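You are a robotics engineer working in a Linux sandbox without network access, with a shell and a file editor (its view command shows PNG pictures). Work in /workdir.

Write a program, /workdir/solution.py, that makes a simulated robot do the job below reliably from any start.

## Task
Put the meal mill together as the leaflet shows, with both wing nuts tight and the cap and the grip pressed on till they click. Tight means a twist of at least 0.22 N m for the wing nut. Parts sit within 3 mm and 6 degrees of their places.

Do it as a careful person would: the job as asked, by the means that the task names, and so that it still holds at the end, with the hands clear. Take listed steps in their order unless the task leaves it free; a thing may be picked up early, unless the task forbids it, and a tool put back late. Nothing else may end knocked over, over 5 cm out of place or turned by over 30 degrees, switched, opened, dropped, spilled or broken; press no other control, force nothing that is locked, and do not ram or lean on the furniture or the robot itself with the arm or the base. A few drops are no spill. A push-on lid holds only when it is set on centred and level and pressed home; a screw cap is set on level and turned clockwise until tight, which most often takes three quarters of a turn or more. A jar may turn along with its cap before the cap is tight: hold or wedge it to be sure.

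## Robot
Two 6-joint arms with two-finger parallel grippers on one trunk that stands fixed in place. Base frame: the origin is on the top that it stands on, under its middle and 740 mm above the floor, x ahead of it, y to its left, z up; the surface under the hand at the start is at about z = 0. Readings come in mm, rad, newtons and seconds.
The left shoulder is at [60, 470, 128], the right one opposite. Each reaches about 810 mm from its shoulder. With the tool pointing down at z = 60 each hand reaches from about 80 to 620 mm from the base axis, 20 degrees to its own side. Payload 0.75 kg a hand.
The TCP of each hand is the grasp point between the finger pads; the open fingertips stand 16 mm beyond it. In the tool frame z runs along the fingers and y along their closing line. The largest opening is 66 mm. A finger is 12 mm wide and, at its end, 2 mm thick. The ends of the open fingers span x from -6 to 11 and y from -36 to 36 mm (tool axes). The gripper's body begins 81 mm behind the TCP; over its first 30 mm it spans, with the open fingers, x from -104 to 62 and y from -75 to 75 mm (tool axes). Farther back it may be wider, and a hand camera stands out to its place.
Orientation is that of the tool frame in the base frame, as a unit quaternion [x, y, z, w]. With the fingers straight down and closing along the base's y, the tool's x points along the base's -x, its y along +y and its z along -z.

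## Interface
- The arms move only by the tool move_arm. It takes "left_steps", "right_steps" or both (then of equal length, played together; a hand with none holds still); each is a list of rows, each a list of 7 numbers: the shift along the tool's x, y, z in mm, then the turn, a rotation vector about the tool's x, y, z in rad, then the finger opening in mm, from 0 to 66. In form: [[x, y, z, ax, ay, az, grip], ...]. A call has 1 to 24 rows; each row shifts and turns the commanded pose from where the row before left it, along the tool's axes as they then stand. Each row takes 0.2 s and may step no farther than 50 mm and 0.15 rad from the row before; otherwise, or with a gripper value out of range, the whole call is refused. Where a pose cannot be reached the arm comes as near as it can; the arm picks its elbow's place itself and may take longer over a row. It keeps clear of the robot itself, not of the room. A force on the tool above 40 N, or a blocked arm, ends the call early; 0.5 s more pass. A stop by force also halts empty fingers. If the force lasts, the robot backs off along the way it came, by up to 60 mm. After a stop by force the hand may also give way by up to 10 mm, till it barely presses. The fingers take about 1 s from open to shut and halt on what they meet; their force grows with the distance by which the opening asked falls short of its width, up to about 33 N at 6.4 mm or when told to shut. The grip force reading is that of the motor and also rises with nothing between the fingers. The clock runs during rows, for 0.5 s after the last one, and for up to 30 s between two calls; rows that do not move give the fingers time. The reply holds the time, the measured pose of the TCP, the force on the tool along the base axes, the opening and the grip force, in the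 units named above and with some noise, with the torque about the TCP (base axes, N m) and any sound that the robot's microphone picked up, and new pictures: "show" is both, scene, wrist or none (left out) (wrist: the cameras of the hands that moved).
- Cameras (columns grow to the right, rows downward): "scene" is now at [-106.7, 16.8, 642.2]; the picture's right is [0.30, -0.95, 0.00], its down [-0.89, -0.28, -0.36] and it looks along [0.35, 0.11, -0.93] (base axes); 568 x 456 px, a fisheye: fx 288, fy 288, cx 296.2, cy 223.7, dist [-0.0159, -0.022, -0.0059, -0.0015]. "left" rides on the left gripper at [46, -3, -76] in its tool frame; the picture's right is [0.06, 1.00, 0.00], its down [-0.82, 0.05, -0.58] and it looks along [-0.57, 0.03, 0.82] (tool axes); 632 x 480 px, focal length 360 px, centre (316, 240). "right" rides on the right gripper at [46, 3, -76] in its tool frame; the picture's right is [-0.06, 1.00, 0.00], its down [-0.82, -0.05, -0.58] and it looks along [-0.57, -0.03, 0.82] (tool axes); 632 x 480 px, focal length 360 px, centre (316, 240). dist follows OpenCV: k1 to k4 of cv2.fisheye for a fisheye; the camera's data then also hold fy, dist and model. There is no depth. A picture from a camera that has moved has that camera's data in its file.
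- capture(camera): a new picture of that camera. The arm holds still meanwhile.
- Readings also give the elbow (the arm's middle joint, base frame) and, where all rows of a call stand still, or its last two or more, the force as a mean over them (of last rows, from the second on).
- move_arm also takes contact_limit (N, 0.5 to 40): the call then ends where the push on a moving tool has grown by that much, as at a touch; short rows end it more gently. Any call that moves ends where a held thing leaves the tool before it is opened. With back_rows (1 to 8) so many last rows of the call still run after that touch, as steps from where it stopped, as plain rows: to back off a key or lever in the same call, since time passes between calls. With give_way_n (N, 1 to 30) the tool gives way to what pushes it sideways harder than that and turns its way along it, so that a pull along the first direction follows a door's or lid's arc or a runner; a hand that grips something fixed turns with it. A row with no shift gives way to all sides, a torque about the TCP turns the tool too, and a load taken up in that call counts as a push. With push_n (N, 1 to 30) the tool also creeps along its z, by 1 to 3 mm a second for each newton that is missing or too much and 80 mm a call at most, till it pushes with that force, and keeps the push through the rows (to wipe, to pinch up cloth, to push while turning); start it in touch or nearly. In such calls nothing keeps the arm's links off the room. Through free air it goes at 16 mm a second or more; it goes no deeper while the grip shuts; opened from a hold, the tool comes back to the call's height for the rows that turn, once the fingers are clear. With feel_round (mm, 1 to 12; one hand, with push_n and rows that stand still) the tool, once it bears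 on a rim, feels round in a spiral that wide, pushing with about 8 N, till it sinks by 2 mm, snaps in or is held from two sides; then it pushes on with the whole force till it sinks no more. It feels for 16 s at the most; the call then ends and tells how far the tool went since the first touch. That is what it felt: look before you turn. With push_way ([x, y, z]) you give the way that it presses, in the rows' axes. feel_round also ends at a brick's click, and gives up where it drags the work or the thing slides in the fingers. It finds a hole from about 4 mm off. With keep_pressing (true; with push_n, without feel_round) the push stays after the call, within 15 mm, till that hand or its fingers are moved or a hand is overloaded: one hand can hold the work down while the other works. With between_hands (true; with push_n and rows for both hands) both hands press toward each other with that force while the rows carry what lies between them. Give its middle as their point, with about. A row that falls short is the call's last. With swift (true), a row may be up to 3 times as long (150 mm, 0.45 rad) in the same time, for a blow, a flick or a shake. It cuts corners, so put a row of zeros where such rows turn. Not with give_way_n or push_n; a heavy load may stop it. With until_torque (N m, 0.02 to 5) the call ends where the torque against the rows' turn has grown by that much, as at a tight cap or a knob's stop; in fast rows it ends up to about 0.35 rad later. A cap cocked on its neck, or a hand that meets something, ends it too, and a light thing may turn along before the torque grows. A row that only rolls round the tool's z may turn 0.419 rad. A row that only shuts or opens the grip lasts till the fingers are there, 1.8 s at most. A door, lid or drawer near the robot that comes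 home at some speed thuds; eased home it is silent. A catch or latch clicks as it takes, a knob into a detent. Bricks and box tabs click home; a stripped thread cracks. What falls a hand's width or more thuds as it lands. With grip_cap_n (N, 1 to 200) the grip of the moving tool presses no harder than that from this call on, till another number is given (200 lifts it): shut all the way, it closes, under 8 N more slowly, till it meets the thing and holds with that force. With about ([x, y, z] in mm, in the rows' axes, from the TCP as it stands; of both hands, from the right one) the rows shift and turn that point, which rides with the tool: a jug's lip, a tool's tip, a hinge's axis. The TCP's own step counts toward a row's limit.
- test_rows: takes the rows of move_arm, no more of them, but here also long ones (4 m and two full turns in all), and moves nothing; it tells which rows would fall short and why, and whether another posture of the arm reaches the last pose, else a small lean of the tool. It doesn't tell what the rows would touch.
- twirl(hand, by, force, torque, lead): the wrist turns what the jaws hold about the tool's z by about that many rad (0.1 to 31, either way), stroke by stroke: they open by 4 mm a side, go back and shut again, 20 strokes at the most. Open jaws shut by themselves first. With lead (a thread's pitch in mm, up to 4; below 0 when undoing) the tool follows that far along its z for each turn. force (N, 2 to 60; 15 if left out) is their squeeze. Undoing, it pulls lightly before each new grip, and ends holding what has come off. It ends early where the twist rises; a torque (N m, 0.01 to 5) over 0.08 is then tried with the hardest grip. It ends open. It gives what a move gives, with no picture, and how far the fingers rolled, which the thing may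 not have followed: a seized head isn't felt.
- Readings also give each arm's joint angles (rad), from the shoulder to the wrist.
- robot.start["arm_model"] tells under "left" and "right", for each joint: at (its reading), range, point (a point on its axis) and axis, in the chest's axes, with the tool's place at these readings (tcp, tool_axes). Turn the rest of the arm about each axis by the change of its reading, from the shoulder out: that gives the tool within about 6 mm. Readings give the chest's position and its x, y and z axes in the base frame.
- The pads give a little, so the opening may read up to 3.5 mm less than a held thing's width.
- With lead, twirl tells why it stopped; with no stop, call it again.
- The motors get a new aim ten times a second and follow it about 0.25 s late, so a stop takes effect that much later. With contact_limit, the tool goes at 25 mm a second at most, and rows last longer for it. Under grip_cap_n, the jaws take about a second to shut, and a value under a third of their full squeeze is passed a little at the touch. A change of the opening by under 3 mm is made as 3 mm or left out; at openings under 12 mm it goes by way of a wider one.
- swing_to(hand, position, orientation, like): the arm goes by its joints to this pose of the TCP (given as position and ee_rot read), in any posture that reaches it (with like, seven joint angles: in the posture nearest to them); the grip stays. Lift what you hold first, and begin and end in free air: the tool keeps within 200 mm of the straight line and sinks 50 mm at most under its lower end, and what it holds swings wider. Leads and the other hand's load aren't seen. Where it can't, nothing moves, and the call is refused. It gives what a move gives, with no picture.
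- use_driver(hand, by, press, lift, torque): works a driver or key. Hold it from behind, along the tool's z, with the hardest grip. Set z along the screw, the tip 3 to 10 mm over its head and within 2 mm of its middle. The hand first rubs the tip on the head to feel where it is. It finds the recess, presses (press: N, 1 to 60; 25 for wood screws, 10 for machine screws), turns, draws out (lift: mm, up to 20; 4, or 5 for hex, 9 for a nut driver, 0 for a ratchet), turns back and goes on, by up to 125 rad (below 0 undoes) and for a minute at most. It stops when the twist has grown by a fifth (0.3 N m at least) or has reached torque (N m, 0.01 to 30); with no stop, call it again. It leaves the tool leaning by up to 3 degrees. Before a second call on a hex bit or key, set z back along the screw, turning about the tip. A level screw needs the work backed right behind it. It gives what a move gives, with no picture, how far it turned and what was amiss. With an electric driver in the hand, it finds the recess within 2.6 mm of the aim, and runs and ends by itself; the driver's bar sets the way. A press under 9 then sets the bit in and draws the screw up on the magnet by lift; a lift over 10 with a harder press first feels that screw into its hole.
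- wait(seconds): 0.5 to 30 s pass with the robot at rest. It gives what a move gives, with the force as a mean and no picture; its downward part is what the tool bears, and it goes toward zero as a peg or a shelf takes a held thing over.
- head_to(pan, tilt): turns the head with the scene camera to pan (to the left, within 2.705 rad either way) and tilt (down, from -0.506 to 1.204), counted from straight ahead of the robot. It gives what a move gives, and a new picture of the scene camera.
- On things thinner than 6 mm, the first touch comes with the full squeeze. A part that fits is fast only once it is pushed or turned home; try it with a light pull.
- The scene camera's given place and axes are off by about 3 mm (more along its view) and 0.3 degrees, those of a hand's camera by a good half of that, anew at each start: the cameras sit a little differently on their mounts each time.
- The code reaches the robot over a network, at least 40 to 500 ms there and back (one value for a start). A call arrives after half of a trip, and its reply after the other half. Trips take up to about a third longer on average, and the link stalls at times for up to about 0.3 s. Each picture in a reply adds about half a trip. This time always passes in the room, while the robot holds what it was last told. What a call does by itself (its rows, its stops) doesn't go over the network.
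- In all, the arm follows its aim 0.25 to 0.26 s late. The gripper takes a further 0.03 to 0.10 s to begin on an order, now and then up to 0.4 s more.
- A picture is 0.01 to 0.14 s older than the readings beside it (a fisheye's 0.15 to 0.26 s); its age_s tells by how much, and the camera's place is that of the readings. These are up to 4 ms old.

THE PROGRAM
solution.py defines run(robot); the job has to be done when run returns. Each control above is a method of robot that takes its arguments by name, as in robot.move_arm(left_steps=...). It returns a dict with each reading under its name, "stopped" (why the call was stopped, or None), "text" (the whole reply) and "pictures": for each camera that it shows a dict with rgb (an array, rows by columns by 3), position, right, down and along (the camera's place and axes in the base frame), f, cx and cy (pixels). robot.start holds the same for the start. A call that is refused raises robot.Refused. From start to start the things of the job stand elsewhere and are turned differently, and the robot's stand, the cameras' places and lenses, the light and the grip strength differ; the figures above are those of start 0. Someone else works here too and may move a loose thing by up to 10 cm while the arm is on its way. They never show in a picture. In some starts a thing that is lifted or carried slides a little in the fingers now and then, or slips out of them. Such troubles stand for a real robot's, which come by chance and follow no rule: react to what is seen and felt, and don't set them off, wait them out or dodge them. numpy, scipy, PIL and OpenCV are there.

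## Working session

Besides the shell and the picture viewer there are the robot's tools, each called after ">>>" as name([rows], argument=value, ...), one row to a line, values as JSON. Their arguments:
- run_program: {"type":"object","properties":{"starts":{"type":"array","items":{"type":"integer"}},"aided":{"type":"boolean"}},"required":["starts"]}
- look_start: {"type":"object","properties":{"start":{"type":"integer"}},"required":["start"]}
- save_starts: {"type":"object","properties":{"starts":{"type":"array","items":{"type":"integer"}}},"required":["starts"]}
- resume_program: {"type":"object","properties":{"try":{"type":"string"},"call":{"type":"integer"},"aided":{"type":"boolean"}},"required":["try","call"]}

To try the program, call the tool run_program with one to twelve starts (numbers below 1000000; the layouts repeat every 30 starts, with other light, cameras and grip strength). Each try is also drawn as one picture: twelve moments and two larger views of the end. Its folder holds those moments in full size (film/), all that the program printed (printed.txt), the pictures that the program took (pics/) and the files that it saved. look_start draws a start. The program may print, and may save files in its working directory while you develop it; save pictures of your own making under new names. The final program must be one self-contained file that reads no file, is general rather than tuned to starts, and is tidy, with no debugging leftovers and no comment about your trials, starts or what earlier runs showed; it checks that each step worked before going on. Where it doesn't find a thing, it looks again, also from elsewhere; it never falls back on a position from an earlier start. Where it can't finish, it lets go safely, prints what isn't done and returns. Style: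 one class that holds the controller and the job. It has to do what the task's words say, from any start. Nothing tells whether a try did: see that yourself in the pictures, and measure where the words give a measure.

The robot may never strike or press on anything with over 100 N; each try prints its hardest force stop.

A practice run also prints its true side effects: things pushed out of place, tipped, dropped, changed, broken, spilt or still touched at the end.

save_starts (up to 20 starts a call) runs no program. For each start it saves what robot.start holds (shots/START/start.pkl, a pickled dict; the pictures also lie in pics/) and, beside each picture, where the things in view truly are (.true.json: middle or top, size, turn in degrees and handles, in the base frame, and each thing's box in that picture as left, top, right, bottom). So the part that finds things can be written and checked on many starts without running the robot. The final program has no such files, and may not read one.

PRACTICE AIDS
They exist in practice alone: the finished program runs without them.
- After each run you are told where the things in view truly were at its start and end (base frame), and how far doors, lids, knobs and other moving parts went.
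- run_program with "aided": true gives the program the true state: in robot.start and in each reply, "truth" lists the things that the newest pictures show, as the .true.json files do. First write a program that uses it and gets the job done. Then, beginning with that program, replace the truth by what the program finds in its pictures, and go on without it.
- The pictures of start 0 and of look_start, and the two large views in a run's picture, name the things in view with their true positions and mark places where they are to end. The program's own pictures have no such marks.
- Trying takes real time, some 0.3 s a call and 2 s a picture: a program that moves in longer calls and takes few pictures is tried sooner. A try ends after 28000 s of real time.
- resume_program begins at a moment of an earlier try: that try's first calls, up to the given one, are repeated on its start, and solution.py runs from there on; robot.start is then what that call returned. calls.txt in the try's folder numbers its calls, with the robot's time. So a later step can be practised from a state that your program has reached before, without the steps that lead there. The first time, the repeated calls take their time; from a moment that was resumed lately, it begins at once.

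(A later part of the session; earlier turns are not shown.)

```bash
cd /workdir; cat src/f_plan.py; cat src/b_parts.py
```

```text
    # ---------------------------------------------------------------------- planning

    def named(self, name):
        return self.all_named(name)[0]

    def seat_of(self, step):
        return self.named(step.base).pose @ step.seat

    def way_of(self, step):
        return self.named(step.base).pose[:3, :3] @ step.way

    def pan_corridor(self):
        """Points on the table in front of the mill, where the pan has to pass."""
        return placed(self.mill.pose, list(product(range(-190, -50, 5), range(-30, 31, 5), [10])))

    def free_places(self, thing):
        """Some poses on the table, well apart, in which a part could be set down."""
        kind, spots = thing.kind, placed(self.mill.pose, WORK_AREA)
        spots = spots[(spots[:, 0] > 80) & (spots[:, 0] < 560) & (abs(WORK_AREA[:, 1]) < 440)]
        around = placed(self.mill.pose, [circle(radius, 0, 60) for radius in (60, 115)])
        points = np.concatenate([self.fixtures([thing]), *around])
        if not self.is_seated('pan'):
            points = np.r_[points, self.pan_corridor(), self.pan_corridor() - (30, 0, 0)]
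        near = cKDTree(points[points[:, 2] < 260, :2])
        room = near.query(spots[:, :2])[0]
        merit = np.where(room > 30, room.clip(0, 90 + kind.radius) - 0.12 * abs(spots[:, 1]), -np.inf)
        steady = [rest for rest in kind.rests if rest[2, 2] > -0.9 and (kind.order != 2 or abs(rest[2, 0]) < 0.99)]
        places = []
        for _ in range(12):
            if merit.max() > -np.inf:
                spot = spots[merit.argmax()]
                merit[norm(spots - spot, axis=1) < 100] = -np.inf
                places += [pose for pose in resting_poses(kind, *spot[:2], step=30, rests=steady)
                           if near.query(placed(pose, kind.cloud[::5])[:, :2])[0].min() > 20]
        return places

    def first_costs(self, hand, tools, grips, rise):
        """The least that grips at these tool poses can cost: by reach, lean and the table alone."""
        costs = np.full(tools.shape[:-2], np.inf)
        lowest = (tools[..., 2, :3] @ HAND_CORNERS.T.astype(tools.dtype)).min(-1) + tools[..., 2, 3]
        widths = np.array([grip.width for grip in grips])[:, None]
        slant = abs(tools[..., 2, 1])
        fine = (lowest - slant * (widths / 2 + 7) > 1.2) & (slant < 0.5) & (tools[..., 2, 2] < 0.2)
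        room = np.minimum(joint_room(self.joints_for(hand, tools[fine])),
                          joint_room(self.joints_for(hand, shift(*rise) @ tools[fine])))
        costs[fine] = np.where(room > 0.02, 0.03 / (room.clip(0, 1) + 0.05), np.inf)
        return costs + 2 * slant * (widths > 5) + np.array([grip.cost for grip in grips])[:, None] / 2

    def least_gap(self, hand, poses, points, opening):
        """The least clearance at some tool poses; the test ends at the first one that fails."""
        least = 12.0
        for joints in self.joints_for(hand, np.array(poses)):
            if joint_room(joints) < -0.02:
                return 0.0
            least = min(least, self.clearance(hand, joints, points, opening, enough=least, laden=False))
            if least < 1.2:
                return 0.0
        return least

    def table_cost(self, hand, kind, pose, grip, points):
        """What the lack of room adds to the cost of a grip on a part that rests at this pose."""
        tool, opening = pose @ grip.pose, min(FULL_OPENING, grip.width + 14)
        poses = [tool @ shift(z=-back) for back in (0, 20, grip.run_up)]
        least = self.least_gap(hand, poses, np.r_[points, placed(pose, kind.cloud).astype(np.float32)], opening)
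        least = min(least, self.least_gap(hand, [shift(z=35) @ tool], points, grip.width))
        return 2.5 / least if least > 1.2 else np.inf

    def seat_cost(self, hand, step, seat, grip, points):
        """The same for a part on its way to the seat; also how far before it to let go."""
        way, best = self.way_of(step), (np.inf, 0.0)
        for drop in np.linspace(0, step.drop, int(step.drop / 4) + 2):
            pose = shift(*(-drop * way)) @ seat
            tool = pose @ grip.pose
            least = self.least_gap(hand, [tool @ shift(z=-back) for back in (0, 20, grip.run_up - 15)], points,
                                   min(FULL_OPENING, grip.width + 9))
            if least > 1.2:
                best = min(best, (2.5 / least + drop / 15, drop))
            if least > 5:
                break
        if best[0] < np.inf:
            poses = [shift(*(-ahead * way)) @ seat @ grip.pose
                     for ahead in np.linspace(step.entry, best[1], int(step.entry / 25) + 2)[:-1]]
            least = self.least_gap(hand, poses, points, grip.width)
            best = (best[0] + 2.5 / least if least > 1.2 else np.inf, best[1])
        return best

    def plan(self, thing, step=None, without=()):
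        """The first of the cheapest moves that bring a part to its seat, or just to a free spot.

        On its way the part may be set down on the table, to turn it or to change hands.
        """
        kind, grips, hands = thing.kind, thing.kind.grips, list(SIDE)
        points = self.fixtures([thing, *without])
        poses = np.array([grip.pose for grip in grips])[:, None]
        turns = rz(np.arange(kind.order) * 2 * pi / kind.order)
        places = [thing.pose, *self.free_places(thing)]
        # costs[place, hand, grip, turn] start as lower bounds, and are made true where they matter.
        costs = np.array([[self.first_costs(hand, place @ turns @ poses, grips, (0, 0, 35)) for hand in hands]
                          + np.array(0.8 * (place[2, 2] < 0.9)) for place in places])
        costs += np.array([[1.5 * sum(failure == (hand, id(grip)) for failure in self.failures) for grip in grips]
                           for hand in hands])[..., None]
        tables = Record(costs=costs, least=costs.min(-1), known=np.zeros(costs.shape, bool))
        if step:
            seats = self.seat_of(step) @ rz(np.arange(step.order) * 2 * pi / step.order)
            costs = np.array([self.first_costs(hand, seats @ poses, grips, -step.entry * self.way_of(step))
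                              for hand in hands]) + self.seat_bias(step, seats, poses)
            goals = Record(costs=costs, least=costs.min(-1), known=np.zeros(costs.shape, bool))
            drops = np.zeros(costs.shape)
        # How a square hole is turned can't be seen while its part lies on its side.
        keyed = step and step.name in ('cone burr', 'worm')
        blind = np.array([np.inf if keyed and place[2, 2] < 0.9 else 0.0 for place in places])[:, None, None]
        for count in range(4000):
            # values[n][place, hand, grip] is the cost still to come for a part just taken up, with n more stops.
            values = [blind + (goals.least if step else tables.least[1:].min(0, initial=np.inf))]
            stops = []
            for _ in range(3 if step else 0):
                onward = (tables.least + values[-1])[1:].min((1, 2), initial=np.inf)
                stops.append(tables.least[1:] + onward[:, None, None] + 2.5)
                values.append(np.minimum(values[0], stops[-1].min(0, initial=np.inf)))
            place, chain = 0, []
            for level in range(len(values) - 1, -1, -1):
                total = tables.least[place] + values[level][place]
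                h, g = np.unravel_index(total.argmin(), total.shape)
                if np.isinf(total[h, g]):
                    return None
                chain.append((place, h, g, tables.costs[place, h, g].argmin()))
                if step and values[level][place, h, g] == values[0][place, h, g]:
                    chain.append((h, g, goals.costs[h, g].argmin()))
                    break
                place = 1 + (stops[level - 1] if step else tables.least[1:])[:, h, g].argmin()
                chain.append((place, h, g, tables.costs[place, h, g].argmin()))
            unknown = [at for at in chain if not (tables if len(at) == 4 else goals).known[at]]
            for at in unknown:
                (h, g, k), book = at[-3:], tables if len(at) == 4 else goals
                if book is tables:
                    extra = self.table_cost(hands[h], kind, places[at[0]] @ turns[k], grips[g], points)
                else:
                    extra, drops[at] = self.seat_cost(hands[h], step, seats[k], grips[g], points)
                book.costs[at] += max(extra - (0.4 if book is tables else 0.8) - count / 250, -0.1)
                book.known[at], book.least[at[:-1]] = True, book.costs[at[:-1]].min()
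            if not unknown:
                (_, h, g, k), end = chain[:2]
                final = len(end) == 3
                return Record(hand=hands[h], grip=grips[g], turn=turns[k], final=final, moves=len(chain) // 2,
                              goal=inv(self.seat_of(step)) @ seats[end[-1]] if final
                              else places[end[0]] @ turns[end[-1]], drop=drops[end] if final else 0.0)
        return None

    def seat_bias(self, step, seats, poses):
        """What a stage adds to the cost of each grip and turn at its seat."""
        if step.name == 'crank':
            return np.where(seats[:, :3, 0] @ self.mill.pose[:3, 1] < -0.7, 0.0, np.inf)
        if step.name == 'pan':
            return np.where(poses[..., 1, 3] < -25, 0.0, np.inf)
        return np.where(abs(poses[..., 2, 1]) < 0.6, 0.0, np.inf)

    def loose_parts(self, but=None):
        return [thing for thing in self.things if thing.kind.grips and not thing.seated and thing is not but]

    def blocker(self, thing, step):
        """The loose part that leaves no room to move this one, if there is such a part."""
        near = cKDTree(placed(thing.pose, thing.kind.cloud))
        if step and step.name == 'pan':
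            near = cKDTree(np.r_[near.data, self.pan_corridor()])
        others = sorted(self.loose_parts(thing), key=lambda t: near.query(placed(t.pose, t.kind.cloud))[0].min())
        if self.plan(thing, step, others):
            return next(t for i, t in enumerate(others) if self.plan(thing, step, others[:i + 1]))
        return None

    def can_pick(self, thing, points):
        """Whether some hand could take a part up among these points."""
        kind = thing.kind
        poses = thing.pose @ rz(np.arange(kind.order) * 2 * pi / kind.order)
        for hand in SIDE:
            costs = self.first_costs(hand, poses @ np.array([grip.pose for grip in kind.grips])[:, None], kind.grips,
                                     (0, 0, 35))
            if any(self.table_cost(hand, kind, poses[k], kind.grips[g], points) < np.inf
                   for g, k in zip(*np.nonzero(costs < np.inf))):
                return True
        return False

    def misplaced(self):
        """The loose parts that lie in the pan's way, or that the growing mill would put out of reach."""
        corridor, points = cKDTree(self.pan_corridor()[:, :2]), self.fixtures(self.loose_parts())
        seats, found = {'mill': self.mill.pose}, []
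        for step in STAGES:
            for thing in self.all_named(step.name) * (step.name not in seats and step.name != 'pan'):
                if not thing.seated and (corridor.query(placed(thing.pose, thing.kind.cloud)[:, :2])[0].min() < 8
                                         or not self.can_pick(thing, points)):
                    found.append(thing)
            seats[step.name] = seats[step.base] @ step.seat
            points = np.r_[points, placed(seats[step.name], KINDS[step.name].cloud).astype(np.float32)]
        return found


# ------------------------------------------------------------------------- the parts
# Each has its origin in the middle of its bottom. Ears, lugs and wings lie along y.

ROUND = 24
PITCHES = (0, -12, 12, -24, 24, -33, 33, -40, 40, -44, 46, 50, 54)
STEEP_PITCHES = (*PITCHES, -50, -60, 62, -72, 72, -84, 84)
UPTURNED_PITCHES = (-140, -130, 130, 140)


def pinches(width, spots, depth, pitches=PITCHES, headings=(0,), cost=0.0, axes=np.eye(4), dip=0.0):
    """Grips that close on a spot of a part, depth behind the fingertips. The first spot is best.

    With dip, the fingers are aimed so much deeper, to have their tips on the table.
    """
    return [Record(width=width, cost=cost + 0.3 * rank + abs(pitch) / 100, dip=dip,
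                   pose=shift(*spot) @ axes @ pointing(radians(heading), radians(pitch)) @ shift(-3, 0, depth - 16))
            for rank, spot in enumerate(spots) for heading in headings for pitch in pitches]


def round_pinches(width, z, depth=5, dip=0.0):
    """Grips across a turned part; those off its axis, which may dip, are for when it lies on its side."""
    return [*pinches(width, [(0, 0, z)], depth, STEEP_PITCHES),
            *(grip for x in (-2.5, 2.5)
              for grip in pinches(width, [(x, 0, z)], depth, (-43, -40, 47, 50), cost=0.6, dip=dip))]


def end_pinches(length, depth, pitches=(0,)):
    """Grips on the two ends of a turned part, for when it lies with its side against something."""
    return pinches(length, [(0, 0, length / 2)], depth, pitches, (90, 270), 4.0, ry(-pi / 2))


def kind_of(colour, lofts, order=ROUND, tilts=(0,), grips=(), painted=None):
    """A kind of thing. It looks the same at order turns, and can rest at these tilts about y.

    A tilt that is a pair also gives a roll about the thing's own axis.
    """
    mesh = solid(*lofts)
    middle = (mesh.corners.min(0) + mesh.corners.max(0)) / 2
    rests = [ry(tilt) @ rz(roll) @ shift(*-middle) for tilt, roll in radians([np.r_[t, 0][:2] for t in tilts])]
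    radius = norm(mesh.corners - middle, axis=1).max()
    cloud = cloud_of(mesh, 3.0 if len(grips) or len(lofts) > 9 and radius < 200 else 6.0 if radius < 90 else 12.0)
    for grip in grips:
        seen = placed(inv(grip.pose), cloud)
        grip.run_up = max(55.0, 40 - seen[(abs(seen[:, :2]) < (35, grip.width / 2 + 25)).all(1), 2].min())
    return Record(colour=colour, mesh=mesh, paint=solid(*lofts[:painted]), cloud=cloud, middle=middle,
                  radius=radius, order=order,
                  rests=[shift(z=-placed(rest, mesh.corners)[:, 2].min()) @ rest for rest in rests],
                  grips=[g for g in grips if gap(placed(inv(g.pose), cloud), BODY_PLANES) > 8])


def tray_ring(inset, z):
    return octagon(inset - 28.6, 28.6 - inset, inset - 27, 59.4 - inset, z, 2.2)


POST = 74.0
CRANK_ARM = 110.0
LEG = np.array([(-49.6, 33.6), (-41.6, 30.6), (49.6, 30.6), (49.6, 49.6), (-49.6, 49.6)])
WING = placed(rz(pi / 2) @ rx(pi / 2),
              prism([(7.5, 2), (12, 3), (19, 12), (19, 20), (12.3, 21), (7.5, 13)], -2, 2))
PANELS = list(product(range(6, 200, 88), range(-204, 200, 102)))
WALL_PINCHES = [Record(width=2.0, dip=0.0, cost=0.1 + abs(pitch) / 100 + abs(abs(side) - 30) / 200,
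                       pose=rz(radians(side)) @ shift(48.5, 0, 47) @ ry(radians(24))
                       @ pointing(way * pi / 2, radians(pitch)) @ shift(-3, 0, -8))
                for side in (-45, -30, -15, 0, 15, 30, 45) for way in (-1, 1) for pitch in (-20, 0, 20, 35)]
# For a nut that lies on its hub and one wing: a corner of one fingertip slides over the table to that wing.
LOW_WING_PINCHES = [grip for pitch in (-84, -72, -60, 50, 62, 72, 84) for lean in [radians(90 - abs(pitch))]
                    for grip in pinches(38, [(0, 0, 15)], -5 * np.tan(lean), [pitch], (-4.5, 4.5), 1.0,
                                        dip=6 / np.cos(lean))]

KINDS = {
    'mill': kind_of('red', [
        box(-73.8, 58.8, -83.6, 83.6, 0.4, 8), box(-49.6, 49.6, -49.6, 49.6, 46.8, 73.4),
        box(40, 49.6, -31, 31, 8, 46.8), prism(LEG, 8, 46.8)[:-1], prism(LEG[::-1] * (1, -1), 8, 46.8)[:-1],
        lathe((37, 73.4), (37, 95.2), (29.1, 95.2), (29.1, 80.1), (23.6, 80.1), (23.6, 74.2), (4.6, 74.2),
              (4.6, 74.1), count=32),
        *(lathe((5, 8), (5, 8.6), (0, 9.5), count=12) + (x, y, 0) for x in (-57.9, 43.7) for y in (-69.6, 69.6)),
        *both_ways(soft_box(-12.4, 12.4, 46, 86.1, 49.2, 72.4, 1.6), mouth(rectangle(28.8, 36.7, -6, 6, 95.2)),
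                   lathe((3.85, 73), (3.85, 206.1), (2.9, 207.9), (0, 207.9), count=16) + (0, POST, 0))], 1),
    'pan': kind_of('dark', [
        soft_box(-5.5, 5.5, -59.2, -26.5, 8.3, 31.4, 1.4),
        capped(tray_ring(0, 0), tray_ring(0, 33.6), tray_ring(0.4, 33.6), tray_ring(0.4, 1.2))], 1,
        grips=[*pinches(11, [(0, -50, 22), (0, -46, 22)], 10, (0, -8, 8, -15, 15, -20, 20, -25, 25, -35, 35, 45),
                        (90, 270)),
               *pinches(58, [(0, 10, 24), (0, -12, 24), (0, 35, 24)], 8, PITCHES, (90, 270), 0.5),
               *pinches(1.2, [(0, 59, 27)], 8, PITCHES, (0, 180), 1.0)], painted=1),
    'shaft': kind_of('steel', [
        lathe((0, 0), (2.8, 0), (4, 2), (4, 22), (8, 22), (8, 27.5), square(10, 27.5), square(10, 91),
              (5, 96.6), (5, 166), square(7.1, 166), square(7.1, 178.2), (2.9, 184), (2.9, 193.2), (1.5, 196),
              (0, 196))], 4, (91.2,),
        [*pinches(10, [(0, 0, 135), (0, 0, 110)], 12, STEEP_PITCHES, (0, 22, 45, 68)),
         *pinches(10, [(0, 0, 105)], 3.5, (-84, -72, -60, -44, 46, 62, 72, 84), cost=1.0)]),
    'cone burr': kind_of('dark', [
        lathe(square(10.3, 0), (20.7, 0), (17.75, 17), (12.35, 34), square(10.3, 34), square(10.3, 0))],
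        4, (0, 104, 180),
        # Its wall slopes more towards the top, so a low grip is the safest.
        [*pinches(39, [(0, 0, 17)], 14, STEEP_PITCHES, range(0, 90, 15)),
         *pinches(38, [(0, 0, 21)], 14, STEEP_PITCHES, range(0, 90, 15), 3.0),
         *pinches(37, [(0, 0, 19)], 8, STEEP_PITCHES, range(0, 90, 15), 4.0),
         *pinches(35, [(0, 0, 23)], 8, (-48, 58), range(0, 90, 15), 5.0),
         *pinches(40, [(0, 0, 9)], 9, UPTURNED_PITCHES, range(0, 90, 15)), *end_pinches(34, 6, range(-45, 45, 15))]),
    'worm': kind_of('gold', [
        lathe(square(10.4, 0), (11.1, 0), (11.1, 32), square(10.4, 32), square(10.4, 0))], 4, (0, 90),
        [*pinches(23, [(0, 0, 19)], 8, STEEP_PITCHES, range(0, 90, 15)), *end_pinches(32, 3, range(-45, 45, 15))]),
    'ring burr': kind_of('dark', [
        lathe((23.3, 0), (28.75, 0), (28.75, 28), (23.3, 28), (23.3, 0), count=32),
        *both_ways(box(-4.5, 4.5, 28.4, 35.6, 8, 17.7))], 2, (0,),
        pinches(58, [(0, 0, 20), (0, 0, 16)], 8, STEEP_PITCHES, range(45, 136, 9))),
    'hopper': kind_of('steel', [
        lathe((31, 0), (32.6, 0), (32.6, 14.5), (57.8, 66), (55.5, 66), (29.9, 13.4), (23.3, 13), (23.3, 10), (31, 10),
              (31, 0), count=32),
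        *both_ways(box(-12.8, 12.8, 56.5, 87.6, 60.2, 66), mouth(circle(5.05, 66), 0, POST))], 2,
        grips=WALL_PINCHES, painted=1),
    'spacer': kind_of('dark', [lathe((4.8, 0), (8.8, 0), (8.8, 20), (5.0, 20), (4.8, 0))], ROUND, (0, 90),
                      [*round_pinches(18, 12, 6), *end_pinches(20, 1.5)]),
    'bridge': kind_of('red', [
        box(-14, 14, -90, 90, 0, 10), mouth(circle(8.1, 10)), *both_ways(mouth(circle(4.8, 10), 0, POST))], 2,
        grips=[*pinches(28, [(0, 0, 5), (0, 20, 5), (0, -20, 5)], 4, PITCHES[:9], (90,)),
               *pinches(28, [(0, 0, 8), (0, 35, 8), (0, -35, 8)], 3, PITCHES[:9], (90,), 0.6)]),
    'bush': kind_of('gold', [
        lathe((5.1, 0), (7.8, 0), (7.8, 10), (12, 10), (12, 22), (5.1, 22), (5.1, 0))], ROUND, (0, 90, 180),
        [*round_pinches(24, 18, 6), *pinches(24, [(0, 0, 14)], 4, UPTURNED_PITCHES), *end_pinches(22, 3)]),
    'wing nut': kind_of('gold', [lathe((4.3, 0), (8, 0), (8, 11), (4.3, 11), (4.3, 0)), *both_ways(WING)], 2,
                        (0, 90, (90, 18), (90, -18)),
                        [*round_pinches(38, 16, dip=4.0),
                         *LOW_WING_PINCHES, *pinches(16, [(0, 0, 6)], 4, PITCHES, (90,), 0.2),
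                         *pinches(11, [(-4, 0, 5.5)], 4, PITCHES[:9], (90, 270), 1.0, ry(-pi / 2))]),
    'setting ring': kind_of('gold', [lathe((5.1, 0), (16.2, 0), (16.2, 13.5), (5.1, 13.5), (5.1, 0))], ROUND, (0, 90),
                            [*round_pinches(32, 9), *end_pinches(13.5, 3)]),
    'crank': kind_of('dark', [
        lathe((0, 0), (11.9, 0), (11.9, 13.7), square(7.1, 13.7), square(7.1, 0)),
        box(10, CRANK_ARM - 9, -7, 7, 5.1, 12.4),
        lathe((0, 0), (10.8, 0), (10.8, 13.7), (0, 13.7)) + (CRANK_ARM, 0, 0),
        lathe((3.9, 13.7), (3.9, 42), (2.5, 44.8), (0, 44.8), count=16) + (CRANK_ARM, 0, 0)], 1,
        grips=pinches(14, [(30, 0, 9), (45, 0, 9), (65, 0, 9)], 5, PITCHES[:9], (0, 180)), painted=3),
    'grip': kind_of('wood', [
        lathe((0, 1), (4.2, 1), (4.2, 0), (13, 0), (13.1, 34), (15.5, 46), (13, 55.8), (6.5, 59.7), (0, 59.7))],
        ROUND, (0, 87), [*pinches(26, [(0, 0, 26)], 8, STEEP_PITCHES), *pinches(31, [(0, 0, 45)], 10)]),
    'cap': kind_of('dark', [lathe((0, 1), (3.2, 1), (3.2, 0), (9.7, 0), (9.7, 15.7), (5.8, 19.8), (0, 19.8))], ROUND,
                   (0, 90, 180),
                   [*round_pinches(20, 10, 6), *pinches(20, [(0, 0, 9)], 5, UPTURNED_PITCHES), *end_pinches(20, 2)]),
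    'block': kind_of('brown', [box(-35, 35, -55, 55, 0, 26)], 2),
    'board': kind_of('brown', [box(-50, 50, -50, 50, 0, 12),
                               *(box(x - 3, x + 3, y - 3, y + 3, 12, 20) for x in (-26, 26) for y in (-26, 26))], 4),
    'rest': kind_of('brown', [box(-6, 6, -39, 39, 0, 12), *both_ways(box(-28, 28, 39, 51, 0, 12))], 2),
    'tin': kind_of('gold', [lathe((66, 0), (66, 150)), lathe((66, 150), (66, 176), (0, 176))], painted=1),
    'leaflet': kind_of('red', [placed(shift(-75) @ ry(-pi / 3), loft) for loft in (
        *(mouth(rectangle(x + 12, x + 36, y + 34, y + 68, 0.1)) for x, y in PANELS), box(0, 303, -209, 209, -3, 0),
        *(mouth(rectangle(x, x + 88, y, y + 102, 0)) for x, y in PANELS))], 1, painted=len(PANELS)),
}
```

```bash
cd /workdir; cat tools/harness.py; cat ex/raw.py; cat ex/ring.py; cat tools/lg.sh; cat tools/pics.py; cat tools/build.py; ls runs/055_start231 runs/055_start232; cat runs/055_start231/printed.txt | head -30; cat runs/055_start232/printed.txt | head
```

```text
import sys,os
os.environ["OMP_NUM_THREADS"]=os.environ["OPENBLAS_NUM_THREADS"]="1"
sys.path[:0]=['/workdir','/workdir/tools']
from devjob import *
class Dev(Logged,Assembler): pass
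def run(robot):
    cfg=json.load(open('/workdir/cfg.json'));first=0
    if cfg.get('raw'): return exec(open('/workdir/'+cfg['raw']).read(),{**globals(),'robot':robot})
    if cfg.get('fresh'):
        robot.start=robot.move_arm(left_steps=[[0]*6+[66]],right_steps=[[0]*6+[66]],show='both')
    if cfg.get('restore'): a=Dev.__new__(Dev);a.robot=robot
    else: a=Dev(robot)
    a.setup()
    try:
        if cfg.get('restore'):
            a.restore(glob.glob('/workdir/runs/%s*'%cfg['restore'])[0]+'/ck_%s.pkl'%cfg.get('ck',cfg['first']));first=cfg['first']
        else:
            a.tag='prepare';a.prepare();a.check_truth();a.checkpoint('found');a.tag='room';cfg.get('no_room') or a.make_room()
        if cfg.get('pre'): exec(open('/workdir/'+cfg['pre']).read(),{**globals(),'a':a})
        for i,st in list(enumerate(STAGES))[first:cfg.get('last',99)]:
            if i in cfg.get('skip',()): continue
            a.checkpoint(i);a.tag=st.name;a.say('STAGE',i,st.name);a.robot.limit=a.robot.n+(600 if i in(10,11) else 400)
            if str(i) in cfg.get('hooks',{}): exec(open('/workdir/'+cfg['hooks'][str(i)]).read(),{**globals(),'a':a})
            try: a.fit_part(st)
            except Exception as e:
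                import traceback;a.say('FAILED',i,st.name,e if type(e) is RuntimeError else 'CRASH '+traceback.format_exc()[-1200:])
                if not (cfg.get('go_on') and sum(t.seated for t in a.things)>i+1): break
        else:
            a.checkpoint(cfg.get('last',99))
            if 'last' not in cfg:
                a.robot.limit=a.robot.n+200;a.tag='square';a.say('STAGE square');a.square_crank();a.say('ALL DONE')
        a.robot.limit=a.robot.n+200
        if cfg.get('post'): exec(open('/workdir/'+cfg['post']).read(),{**globals(),'a':a})
        a.clear_hands()
    except Exception:
        import traceback;a.say('CRASH',traceback.format_exc()[-1200:])
    finally:
        a.checkpoint('end')
class Dev(Logged,Assembler): pass
a=Dev(robot);a.setup();a.take_over()
def jac(h,q):
    T=forward(h,q);J=[]
    for e in np.eye(6)*1e-5:
        U=forward(h,q+e);J.append(np.r_[(U[:3,3]-T[:3,3])*1e-3,Rotation.from_matrix(U[:3,:3]@T[:3,:3].T).as_rotvec()]/1e-5)
    return np.array(J).T
for h,xy,hd,pt in (('right',(190,-30),1.3,0),('left',(240,200),-1.0,0.5)):
    arm=a.arms[h];a.open_to(h,0)
    P=shift(*xy,60)@pointing(hd,pt)
    a.straight(h,shift(z=150)@P,20);a.straight(h,P,20);a.straight(h,shift(z=-35)@P,5)
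    a.mark=a.robot.n;a.say('BEGIN',h,a.robot.n)
    A=arm.aim
    for d in [(0,0,-5*i) for i in range(1,10)]+[(x,y,-45) for x,y in ((8,0),(16,0),(0,0),(-16,0),(0,0),(0,12),(0,-12),(0,0))]+[(0,0,-20),(0,0,0),(0,0,30)]:
        ok=a.send(h,[shift(*d)@A]*3);r=a.reply;q=arm.joints
        a.say(d,r[h+'_position'],((backward(h,arm.aim)-q)*1e3).round(0),(jac(h,q).T@np.r_[r[h+'_wrist_force'],0,0,0]).round(2),r[h+'_wrist_force'],r[h+'_moment'])
        if not ok: break
    a.straight(h,shift(z=200)@P,20);a.follow(h,np.linspace(arm.joints,arm.rest,20))
a.checkpoint('end')
names=[st.name for st in STAGES[:5]]
a.things=[t for t in a.things if t.name not in names]
for st,yaw in zip(STAGES[:4],(0,0,0,pi/2)):
    t=new(st.name,a.seat_of(st)@rz(yaw));t.seated=t.sure=True;a.things.append(t)
st=STAGES[4];ring=new('ring burr',shift(218,-415,0)@rz(radians(64)));ring.sure=True;a.things.append(ring)
m=a.plan(ring,st);hand=m.hand;arm=a.arms[hand];arm.move=m;m.origin=ring.pose
ring.pose=a.before_seat(st,m,m.drop);a.open_to(hand,66)
tool=ring.pose@m.grip.pose
a.say('travel',a.travel(hand,a.joints_for(hand,tool@shift(z=15-m.grip.run_up))))
arm.later=[tool@shift(z=-b) for b in (0,40)]
for k in range(3):
    for sides in (1,2):
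        err=a.seat_error(st,m,ring,sides,max(0,m.drop-3.2))
        if ring.fit>0.55: break
    a.say('ERROR',err,ring.fit);a.true(('ring burr',))
    if err<2.2: break
    a.open_to(hand,m.grip.width+12);a.say('grasp',a.grasp(ring,hand,m.grip));a.true(('ring burr',))
    a.say('gate',a.pass_gate(st,m,st.gates[-1]));a.release(hand,m.grip)
ring.seated=True
#!/bin/bash
# lg.sh run from-pattern max-lines
d=/workdir/runs/$1; [ -d $d ] || d=$(ls -d /workdir/runs/${1:-*}* | tail -1)
sed -E 's/ +/ /g; s/\[ /[/g; s/ \]/]/g; s/-0\. /0 /g; s/\. / /g; s/\.\]/]/g; s/ open \[[^]]*\]//; s/ fit 0.00 sc 0.00//; s/ sc [0-9.]+//' $d/log.txt | sed -n "/${2:-.}/,\$p" | awk '/travel failed|as far as/{n++; if(n>4) next} {print}' | cut -c1-${W:-150} | head -n ${3:-70}; tail -n 6 $d/printed.txt | cut -c1-200
"pics.py RUN n n ... : montage of a run's own pictures -> view/a.png"
import cv2,glob,numpy as np,sys
ims=[]
for n in sys.argv[2:]:
    f=glob.glob('/workdir/runs/%s/pics/%03d_*.png'%(sys.argv[1],int(n)))[0]
    im=cv2.resize(cv2.imread(f),(632,480));cv2.putText(im,f.split('/')[-1],(5,20),0,0.6,(0,255,255),2);ims.append(im)
w=min(3,len(ims))
while len(ims)%w: ims.append(ims[0]*0)
o=np.vstack([np.hstack(ims[i:i+w]) for i in range(0,len(ims),w)])
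cv2.imwrite('/workdir/view/a.png',cv2.resize(o,None,fx=0.75,fy=0.75,interpolation=cv2.INTER_AREA))
"build.py [out]: one file from src/, without the logging lines; then static checks"
import glob,re,sys,ast,symtable,builtins
src=''.join(open(f).read() for f in sorted(glob.glob('/workdir/src/[a-z]_*.py')))
src=''.join(l for l in src.splitlines(True) if not re.match(r'\s*self\.(report|peek)\(',l) and not l.rstrip().endswith('# dev'))
out=sys.argv[1] if len(sys.argv)>1 else '/workdir/build/solution.py'
open(out,'w').write(src)
tree=ast.parse(src);top=symtable.symtable(src,'s','exec')
names={s.get_name() for s in top.get_symbols() if s.is_assigned() or s.is_imported() or s.is_namespace()}|set(dir(builtins))
used=set()
def walk(t):
    for s in t.get_symbols():
        if s.is_global() and s.is_referenced():
            used.add(s.get_name())
            if s.get_name() not in names: print('UNDEFINED',t.get_name(),s.get_name())
    for c in t.get_children(): walk(c)
walk(top)
print('unused globals',sorted(names-used-set(dir(builtins))))
cls=[n for n in tree.body if isinstance(n,ast.ClassDef)][0]
meth={n.name:n for n in cls.body if isinstance(n,ast.FunctionDef)}
funcs={n.name:n for n in tree.body if isinstance(n,ast.FunctionDef)}
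A=[n for n in ast.walk(cls) if isinstance(n,ast.Attribute) and isinstance(n.value,ast.Name) and n.value.id=='self']
stored={n.attr for n in A if isinstance(n.ctx,ast.Store)};loaded={n.attr for n in A if isinstance(n.ctx,ast.Load)}
print('no such attribute',loaded-stored-set(meth),'never used',(stored|set(meth))-loaded)
for c in ast.walk(tree):
    if isinstance(c,ast.Call):
        f=c.func;d=None
        if isinstance(f,ast.Attribute) and isinstance(f.value,ast.Name) and f.value.id=='self' and f.attr in meth: d=meth[f.attr];off=0 if d.decorator_list else 1
        elif isinstance(f,ast.Name) and f.id in funcs: d=funcs[f.id];off=0
        if d and not any(isinstance(a,ast.Starred) for a in c.args):
            P=[a.arg for a in d.args.args][off:];n=len(c.args);kw=[k.arg for k in c.keywords]
            need=[p for p in P[n:len(P)-len(d.args.defaults)] if p not in kw]
            if need or (n>len(P) and not d.args.vararg) or (not d.args.kwarg and any(k and k not in P[n:] for k in kw)): print('BAD CALL line',c.lineno,d.name)
for f in [*meth.values(),*funcs.values()]:
    N=[n for n in ast.walk(f) if isinstance(n,ast.Name)]
    u=({n.id for n in N if isinstance(n.ctx,ast.Store)}|{a.arg for a in f.args.args})-{n.id for n in N if isinstance(n.ctx,ast.Load)}-{'_','self'}
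    if u: print('unused in',f.name,u)
print('lines',src.count('\n'),'long',[i+1 for i,l in enumerate(src.split('\n')) if len(l)>120])
runs/055_start231:
calls.txt
film
film.png
pics
printed.txt
solution.py

runs/055_start232:
calls.txt
film
film.png
pics
printed.txt
solution.py
Stopped: the spacer does not go into its place. Not done: spacer, bridge, bush, wing nut, wing nut, setting ring, crank, grip, cap.
Stopped: the grip does not click. Not done: grip, cap.
```

```bash
cd /workdir; sed -n '1085,1245p' runs/055_start232/calls.txt | cut -c1-170; python tools/pics.py 055_start232 1185 1189 1193 1203 1205 1237
```

```text
1085 2492.2 s move_arm
1086 2497.8 s move_arm
1087 2500.1 s move_arm
1088 2501.4 s move_arm
1089 2501.6 s capture
1090 2503.1 s move_arm
1091 2504.4 s move_arm
1092 2506.1 s move_arm
1093 2508.0 s move_arm
1094 2508.2 s capture
1095 2514.1 s move_arm
1096 2516.5 s move_arm
1097 2517.4 s move_arm
1098 2518.7 s move_arm
1099 2518.8 s capture
1100 2523.9 s move_arm
1101 2524.1 s capture
1102 2528.8 s move_arm
1103 2529.0 s capture
1104 2556.5 s move_arm
1105 2558.6 s move_arm
1106 2559.7 s move_arm
1107 2560.8 s move_arm
1108 2561.9 s move_arm
1109 2563.4 s move_arm
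1110 2564.9 s move_arm
1111 2565.1 s capture
1112 2566.3 s move_arm
1113 2567.2 s move_arm
1114 2568.1 s move_arm
1115 2569.2 s move_arm
1116 2570.5 s move_arm
1117 2572.2 s move_arm
1118 2572.4 s capture
1119 2573.5 s swing_to
1120 2574.8 s move_arm
1121 2575.0 s capture
1122 2593.4 s move_arm
1123 2594.3 s swing_to
1124 2597.6 s move_arm
1125 2597.8 s capture
1126 2605.9 s move_arm
1127 2608.8 s move_arm
1128 2611.1 s move_arm
1129 2612.4 s move_arm
1130 2613.4 s move_arm
1131 2614.3 s move_arm
1132 2615.4 s move_arm
1133 2616.9 s move_arm
1134 2619.6 s move_arm
1135 2619.8 s capture
1136 2625.5 s move_arm
1137 2625.7 s capture
1138 2642.4 s move_arm
1139 2644.0 s move_arm
1140 2644.2 s capture
1141 2651.1 s move_arm
1142 2653.6 s move_arm
1143 2655.9 s move_arm
1144 2658.2 s move_arm
1145 2659.3 s move_arm
1146 2660.2 s move_arm
1147 2661.1 s move_arm
1148 2662.2 s move_arm
1149 2663.7 s move_arm
1150 2666.0 s move_arm
1151 2666.2 s capture
1152 2670.6 s move_arm
1153 2670.8 s capture
1154 2685.3 s move_arm
1155 2686.9 s move_arm
1156 2687.0 s capture
1157 2694.1 s move_arm
1158 2696.6 s move_arm
1159 2698.9 s move_arm
1160 2701.4 s move_arm
1161 2702.5 s move_arm
1162 2703.4 s move_arm
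1163 2704.3 s move_arm
1164 2705.3 s move_arm
1165 2706.5 s move_arm
1166 2708.0 s move_arm
1167 2710.7 s move_arm
1168 2710.9 s capture
1169 2715.2 s move_arm
1170 2715.4 s capture
1171 2731.5 s move_arm
1172 2735.7 s move_arm
```

```bash
cd /workdir; sed -n '1155,1200p' runs/055_start225/calls.txt | cut -c1-260; cat tools/devjob.py
```

```text
1155 2631.1 s move_arm
1156 2631.3 s capture
1157 2639.3 s move_arm
1158 2641.4 s move_arm
1159 2642.9 s move_arm
1160 2654.9 s move_arm
1161 2659.7 s move_arm
1162 2660.8 s move_arm
1163 2660.9 s capture
1164 2662.3 s move_arm
1165 2663.6 s move_arm
1166 2665.2 s move_arm
1167 2667.1 s move_arm
1168 2667.2 s capture
1169 2673.5 s move_arm
1170 2675.5 s move_arm
1171 2676.9 s swing_to
1172 2689.1 s move_arm
1173 2693.2 s move_arm
1174 2707.8 s move_arm
1175 2709.1 s move_arm
from dev import *
import io
NAME={'meal pan':'pan','mill shaft':'shaft','feed worm':'worm','crank grip':'grip','shaft cap':'cap'}
def truth_things(start):
    seen={}
    for c in ('scene','left','right'):
        for t in json.load(open(f'/workdir/shots/{start%30}/pics/000_{c}.true.json'))['things']: seen[(t['name'],tuple(t['centre']))]=t
    return list(seen.values())
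def truth_pose(t):
    n=NAME.get(t['name'],t['name']);K=KINDS[n];c=np.array(t['centre'])
    yaw=radians(t['yaw'])+(pi/2 if n in('bridge','hopper') else 0)
    if t['tilt']<20: R=rz(yaw)
    elif t['tilt']>160: R=rz(yaw)@ry(pi)
    else: R=rz(yaw)@rx(radians(90 if n!='grip' else 87))@rz(-pi/2)
    return n,shift(*c)@R@shift(*-K.middle)
def new(n,T): return Record(name=n,kind=KINDS[n],pose=T,seated=False)
def keep_outs(M): return [new('leaflet',M),new('tin',M@shift(268,-490))]
def from_truth(L):
    out=[]
    for t in L:
        if t['name'] in('peg board','shaft block','bridge rest'): continue
        n,T=truth_pose(t);out.append(new(n,T))
        if n=='shaft': out.append(new('block',T@shift(30,0,-6)@rz(pi/2)))
        if n=='bridge': out.append(new('rest',T@shift(0,0,-12)))
    return out
def start_no(): return int(os.getcwd().split('start')[-1].split('_')[0])
class Saver(pickle.Pickler):
    def persistent_id(self,o):
        if isinstance(o,Record):
            for n,k in KINDS.items():
                if k is o: return n
class Loader(pickle.Unpickler):
    def persistent_load(self,n): return KINDS[n]
def save(o,f):
    with open(f,'wb') as h: Saver(h).dump(o)
def load(f): return Loader(open(f,'rb')).load()
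class Spy:
    "counts and logs the calls"
    def __init__(self,robot,job): self.r=robot;self.start=robot.start;self.Refused=robot.Refused;self.job=job;self.n=0;self.limit=1e9;self.truth=None;self.log=[];self.spent=0
    def __getattr__(self,name):
        f=getattr(self.r,name)
        def call(**k):
            if self.n>self.limit: self.limit+=60;raise RuntimeError('call limit')
            t=time.time();r=f(**k);self.spent+=time.time()-t;self.n+=1;self.last=r
            if r.get('truth'): self.truth=r['truth']
            if name not in('capture','test_rows'):
                self.log.append(dict(n=self.n,name=name,args=k,reply={a:b for a,b in r.items() if a not in('pictures','truth') and (a!='text' or r['stopped'] or r.get('heard'))},aim={h:a.aim for h,a in self.job.arms.items()},lag={h:a.lag for h,a in self.job.arms.items()},way={h:a.way for h,a in self.job.arms.items()}))
                extra=[l for l in r['text'].split('\n') if any(w in l.lower() for w in('heard','click','snap','thud','sound','felt','feel','crack','as far as','twist','slid'))]
                if r['stopped'] or extra: self.job.say('   [%d %s] %s %s'%(self.n,name,r['stopped'],' | '.join(extra)[:400]))
            return r
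        return call
class Logged:
    "keeps every view, with the things as they were believed, for later study"
    tag=''
    def setup(self):
        self.robot=Spy(self.robot,self);self.views=[];self.t0=time.time();self.out=open('log.txt','w')
    def say(self,*a): print(*a,file=self.out,flush=True)
    def look(self,camera):
        v=super().look(camera);r=self.robot.last
        v.rgb=r['pictures'][camera]['rgb'];v.tag=self.tag;v.truth=r.get('truth');v.n=self.robot.n;v.pose0=v.pose;v.table=self.table_colour[camera]
        v.before=[(t.name,t.pose,t.seated) for t in self.things];self.pending=getattr(self,'pending',[])+[v]
        if self.tag=='prepare': self.flush()
        return v
    def flush(self,keep=False):
        os.makedirs('v',exist_ok=True)
        for v in getattr(self,'pending',[]):
            d={k:x for k,x in vars(v).items() if k not in('image','edges','clear','colours','rgb','open')};d['after']=[(t.name,t.pose,t.seated) for t in self.things]
            d['png']=cv2.imencode('.png',v.rgb)[1];pickle.dump(d,open('v/%04d.pkl'%v.n,'wb'));del v.rgb
        self.pending=[]
    def report(self,what,thing,ref):
        e=step_of(inv(ref)@thing.pose);e[:3]=ref[:3,:3]@e[:3];e[3:]=np.degrees(ref[:3,:3]@e[3:])
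        V=[v.n for v in getattr(self,'pending',[])];self.flush()
        self.say('  %4d %-22s d=%s r=%s fit %.2f sc %.2f open %s %s'%(self.robot.n,what,e[:3].round(1),e[3:].round(1),getattr(thing,'fit',0),getattr(thing,'score',0),[round(a.opening,1) for a in self.arms.values()],V or ''))
    def true(self,names):
        T=getattr(self.robot,'truth',None)
        if isinstance(T,dict): T=T['things']
        if isinstance(T,list): self.say('      TRUE',' ; '.join('%s %s y%d t%d'%(t['name'],np.round(t['centre']).astype(int),t['yaw'],t['tilt']) for t in T if NAME.get(t['name'],t['name']) in names and t['centre'][2]>24))
    def survey(self,views):
        V=super().survey(views)
        if not hasattr(self,'views_n'): self.views_n=[v.n for v in V];self.view_poses=[v.pose for v in V];self.say('misfit',len(self.misfit),np.sqrt((self.misfit**2).mean(0)),'views',len(V))
        self.flush();return V
    def check_truth(self):
        import find_test;self.found=[];bad,sc,ex=find_test.check(self,'start%d'%start_no());self.say('FOUND bad',bad,'missing',self.missing())
    def search(self,name,everywhere):
        self.say('  SEARCH',name,everywhere);super().search(name,everywhere);self.flush();self.say('   got',[(t.name,middle_of(t).round(),round(float(t.score),2)) for t in self.all_named(name) if not t.seated],'missing',self.missing())
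    def misplaced(self):
        r=super().misplaced();self.say('  misplaced',[t.name for t in r]);return r
    def peek(self,hand,thing):
        if self.robot.start.get('truth'): self.true((thing.name,'crank'))
    def sight(self,hand,*a,**k):
        V=super().sight(hand,*a,**k);T=self.turning_parts()
        self.say('      views',[(round(float(np.degrees(np.arctan2(*v.pose[1::-1,2])))),round(float(np.degrees(np.arcsin(-v.pose[2,2]))))) for v in V],'shaft lean %s yaw %.0f'%(np.degrees(T[0].pose[:2,2]).round(1),np.degrees(np.arctan2(*T[0].pose[1::-1,0]))%90) if T else '','trim',step_of(self.arms[hand].trim)[:3].round(1));return V
    def screw(self,thing,most):
        r=super().screw(thing,most);self.true((thing.name,'bridge'));self.say('  tight',r,'most',most);return r
    def shove(self,thing):
        b=middle_of(thing);super().shove(thing);self.say('  SHOVE',thing.name,b.round(),middle_of(thing).round())
    def check_pan(self):
        self.say('  CHECK PAN');super().check_pan();self.true(('pan',))
    def recover(self,thing):
        self.say('  RECOVER',thing.name);r=super().recover(thing);self.say('  recovered',r);return r
    def put_away(self,move):
        self.say('  PUT AWAY');return super().put_away(move)
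    def insert(self,step,move):
        r=super().insert(step,move);self.true((step.name,'shaft','crank'));return r
    def inspect(self,thing):
        b=thing.pose;n=thing.name;r=super().inspect(thing);self.report('inspect %s%s'%(n,'' if r else ' NO '+thing.name),thing,b);return r
    def plan(self,thing,step=None,without=()):
        t=time.time();m=super().plan(thing,step,without)
        if len(without): return m
        self.say('  plan',thing.name,'NONE' if m is None else '%s pitch %d final %s moves %d drop %.0f to %s'%(m.hand,round(np.degrees(np.arctan2(-m.grip.pose[2,0],-m.grip.pose[2,2]))),m.final,m.moves,m.drop,m.goal[:3,3].round()),'%.1fs'%(time.time()-t));return m
    def travel(self,hand,goal,*a,**k):
        r=super().travel(hand,goal,*a,**k)
        if not r: self.say('  travel failed',hand,np.round(goal,2))
        return r
    def checkpoint(self,name):
        self.flush();d={k:v for k,v in vars(self).items() if k not in('robot','views','out','pending','reply','t0','found')}
        save(dict(state=d,n=self.robot.n),f'ck_{name}.pkl');pickle.dump(self.robot.log,open('calls.pkl','wb'))
        self.say('CHECKPOINT',name,'call',self.robot.n,'real %.0f (robot %.0f) clock %.0f'%(time.time()-self.t0,self.robot.spent,self.reply['clock']))
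    def restore(self,f):
        D=load(f);self.floor=0.0;vars(self).update(D['state']);self.robot.n=D['n'];self.reply=self.robot.start
def load_view(run,n):
    if not os.path.isdir(run): run=glob.glob(f'/workdir/runs/{run}*')[0]
    v=Record(**pickle.load(open(f'{run}/v/{n:04d}.pkl','rb')));v.rgb=cv2.imdecode(v.png,1)
    v.image=cv2.GaussianBlur(100*v.rgb.astype(np.uint16),(0,0),0.7);v.clear=np.ones(v.image.shape[:2],np.uint8)
    if v.table.max()<300: v.table=v.table*100
    for s in v.screens: v.clear*=1-silhouette(v,s)
    v.edges=edge_map(v.image)*v.clear[...,None];v.colours=colour_maps(v.image,v.clear,v.table);return v
```

```bash
cd /workdir; ls runs/055_start232/pics | grep png | tail -22 | tr '\n' ' '; cat /tmp/capt.py; sed -n 1,12p runs/055_start232/calls.txt
```

```text
833_left.png 838_left.png 843_left.png 847_right.png 849_right.png 855_left.png 858_left.png 860_right.png 865_left.png 869_left.png 879_left.png 888_left.png 897_left.png 906_left.png 916_left.png 925_left.png 934_left.png 943_left.png 953_left.png 962_left.png 971_left.png 980_left.png import glob,os,sys,json
run=sys.argv[1];a,b=float(sys.argv[2]),float(sys.argv[3])
calls=[l.split() for l in open(f'/workdir/runs/{run}/calls.txt')]
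caps=[c for c in calls if c[3] in('capture','head_to')]
fs=sorted([os.path.basename(f)[:-4] for f in glob.glob(f'/workdir/runs/{run}/pics/*.png')],key=lambda f:int(f.split('_')[0]))[3:]
last=0
for c,f in zip(caps,fs):
    if a<float(c[1])<b: 
        j=json.load(open(f'/workdir/runs/{run}/pics/{f}.json'));print(c[0],'(+%d)'%(int(c[0])-last),c[1],f,[round(x) for x in j['position']],end=' | ')
    last=int(c[0])
1 1.4 s head_to
2 1.7 s capture
3 3.0 s swing_to
4 5.3 s move_arm
5 6.3 s swing_to
6 8.0 s move_arm
7 8.2 s capture
8 19.2 s move_arm
9 19.4 s capture
10 24.5 s move_arm
11 24.7 s capture
12 27.6 s move_arm
```

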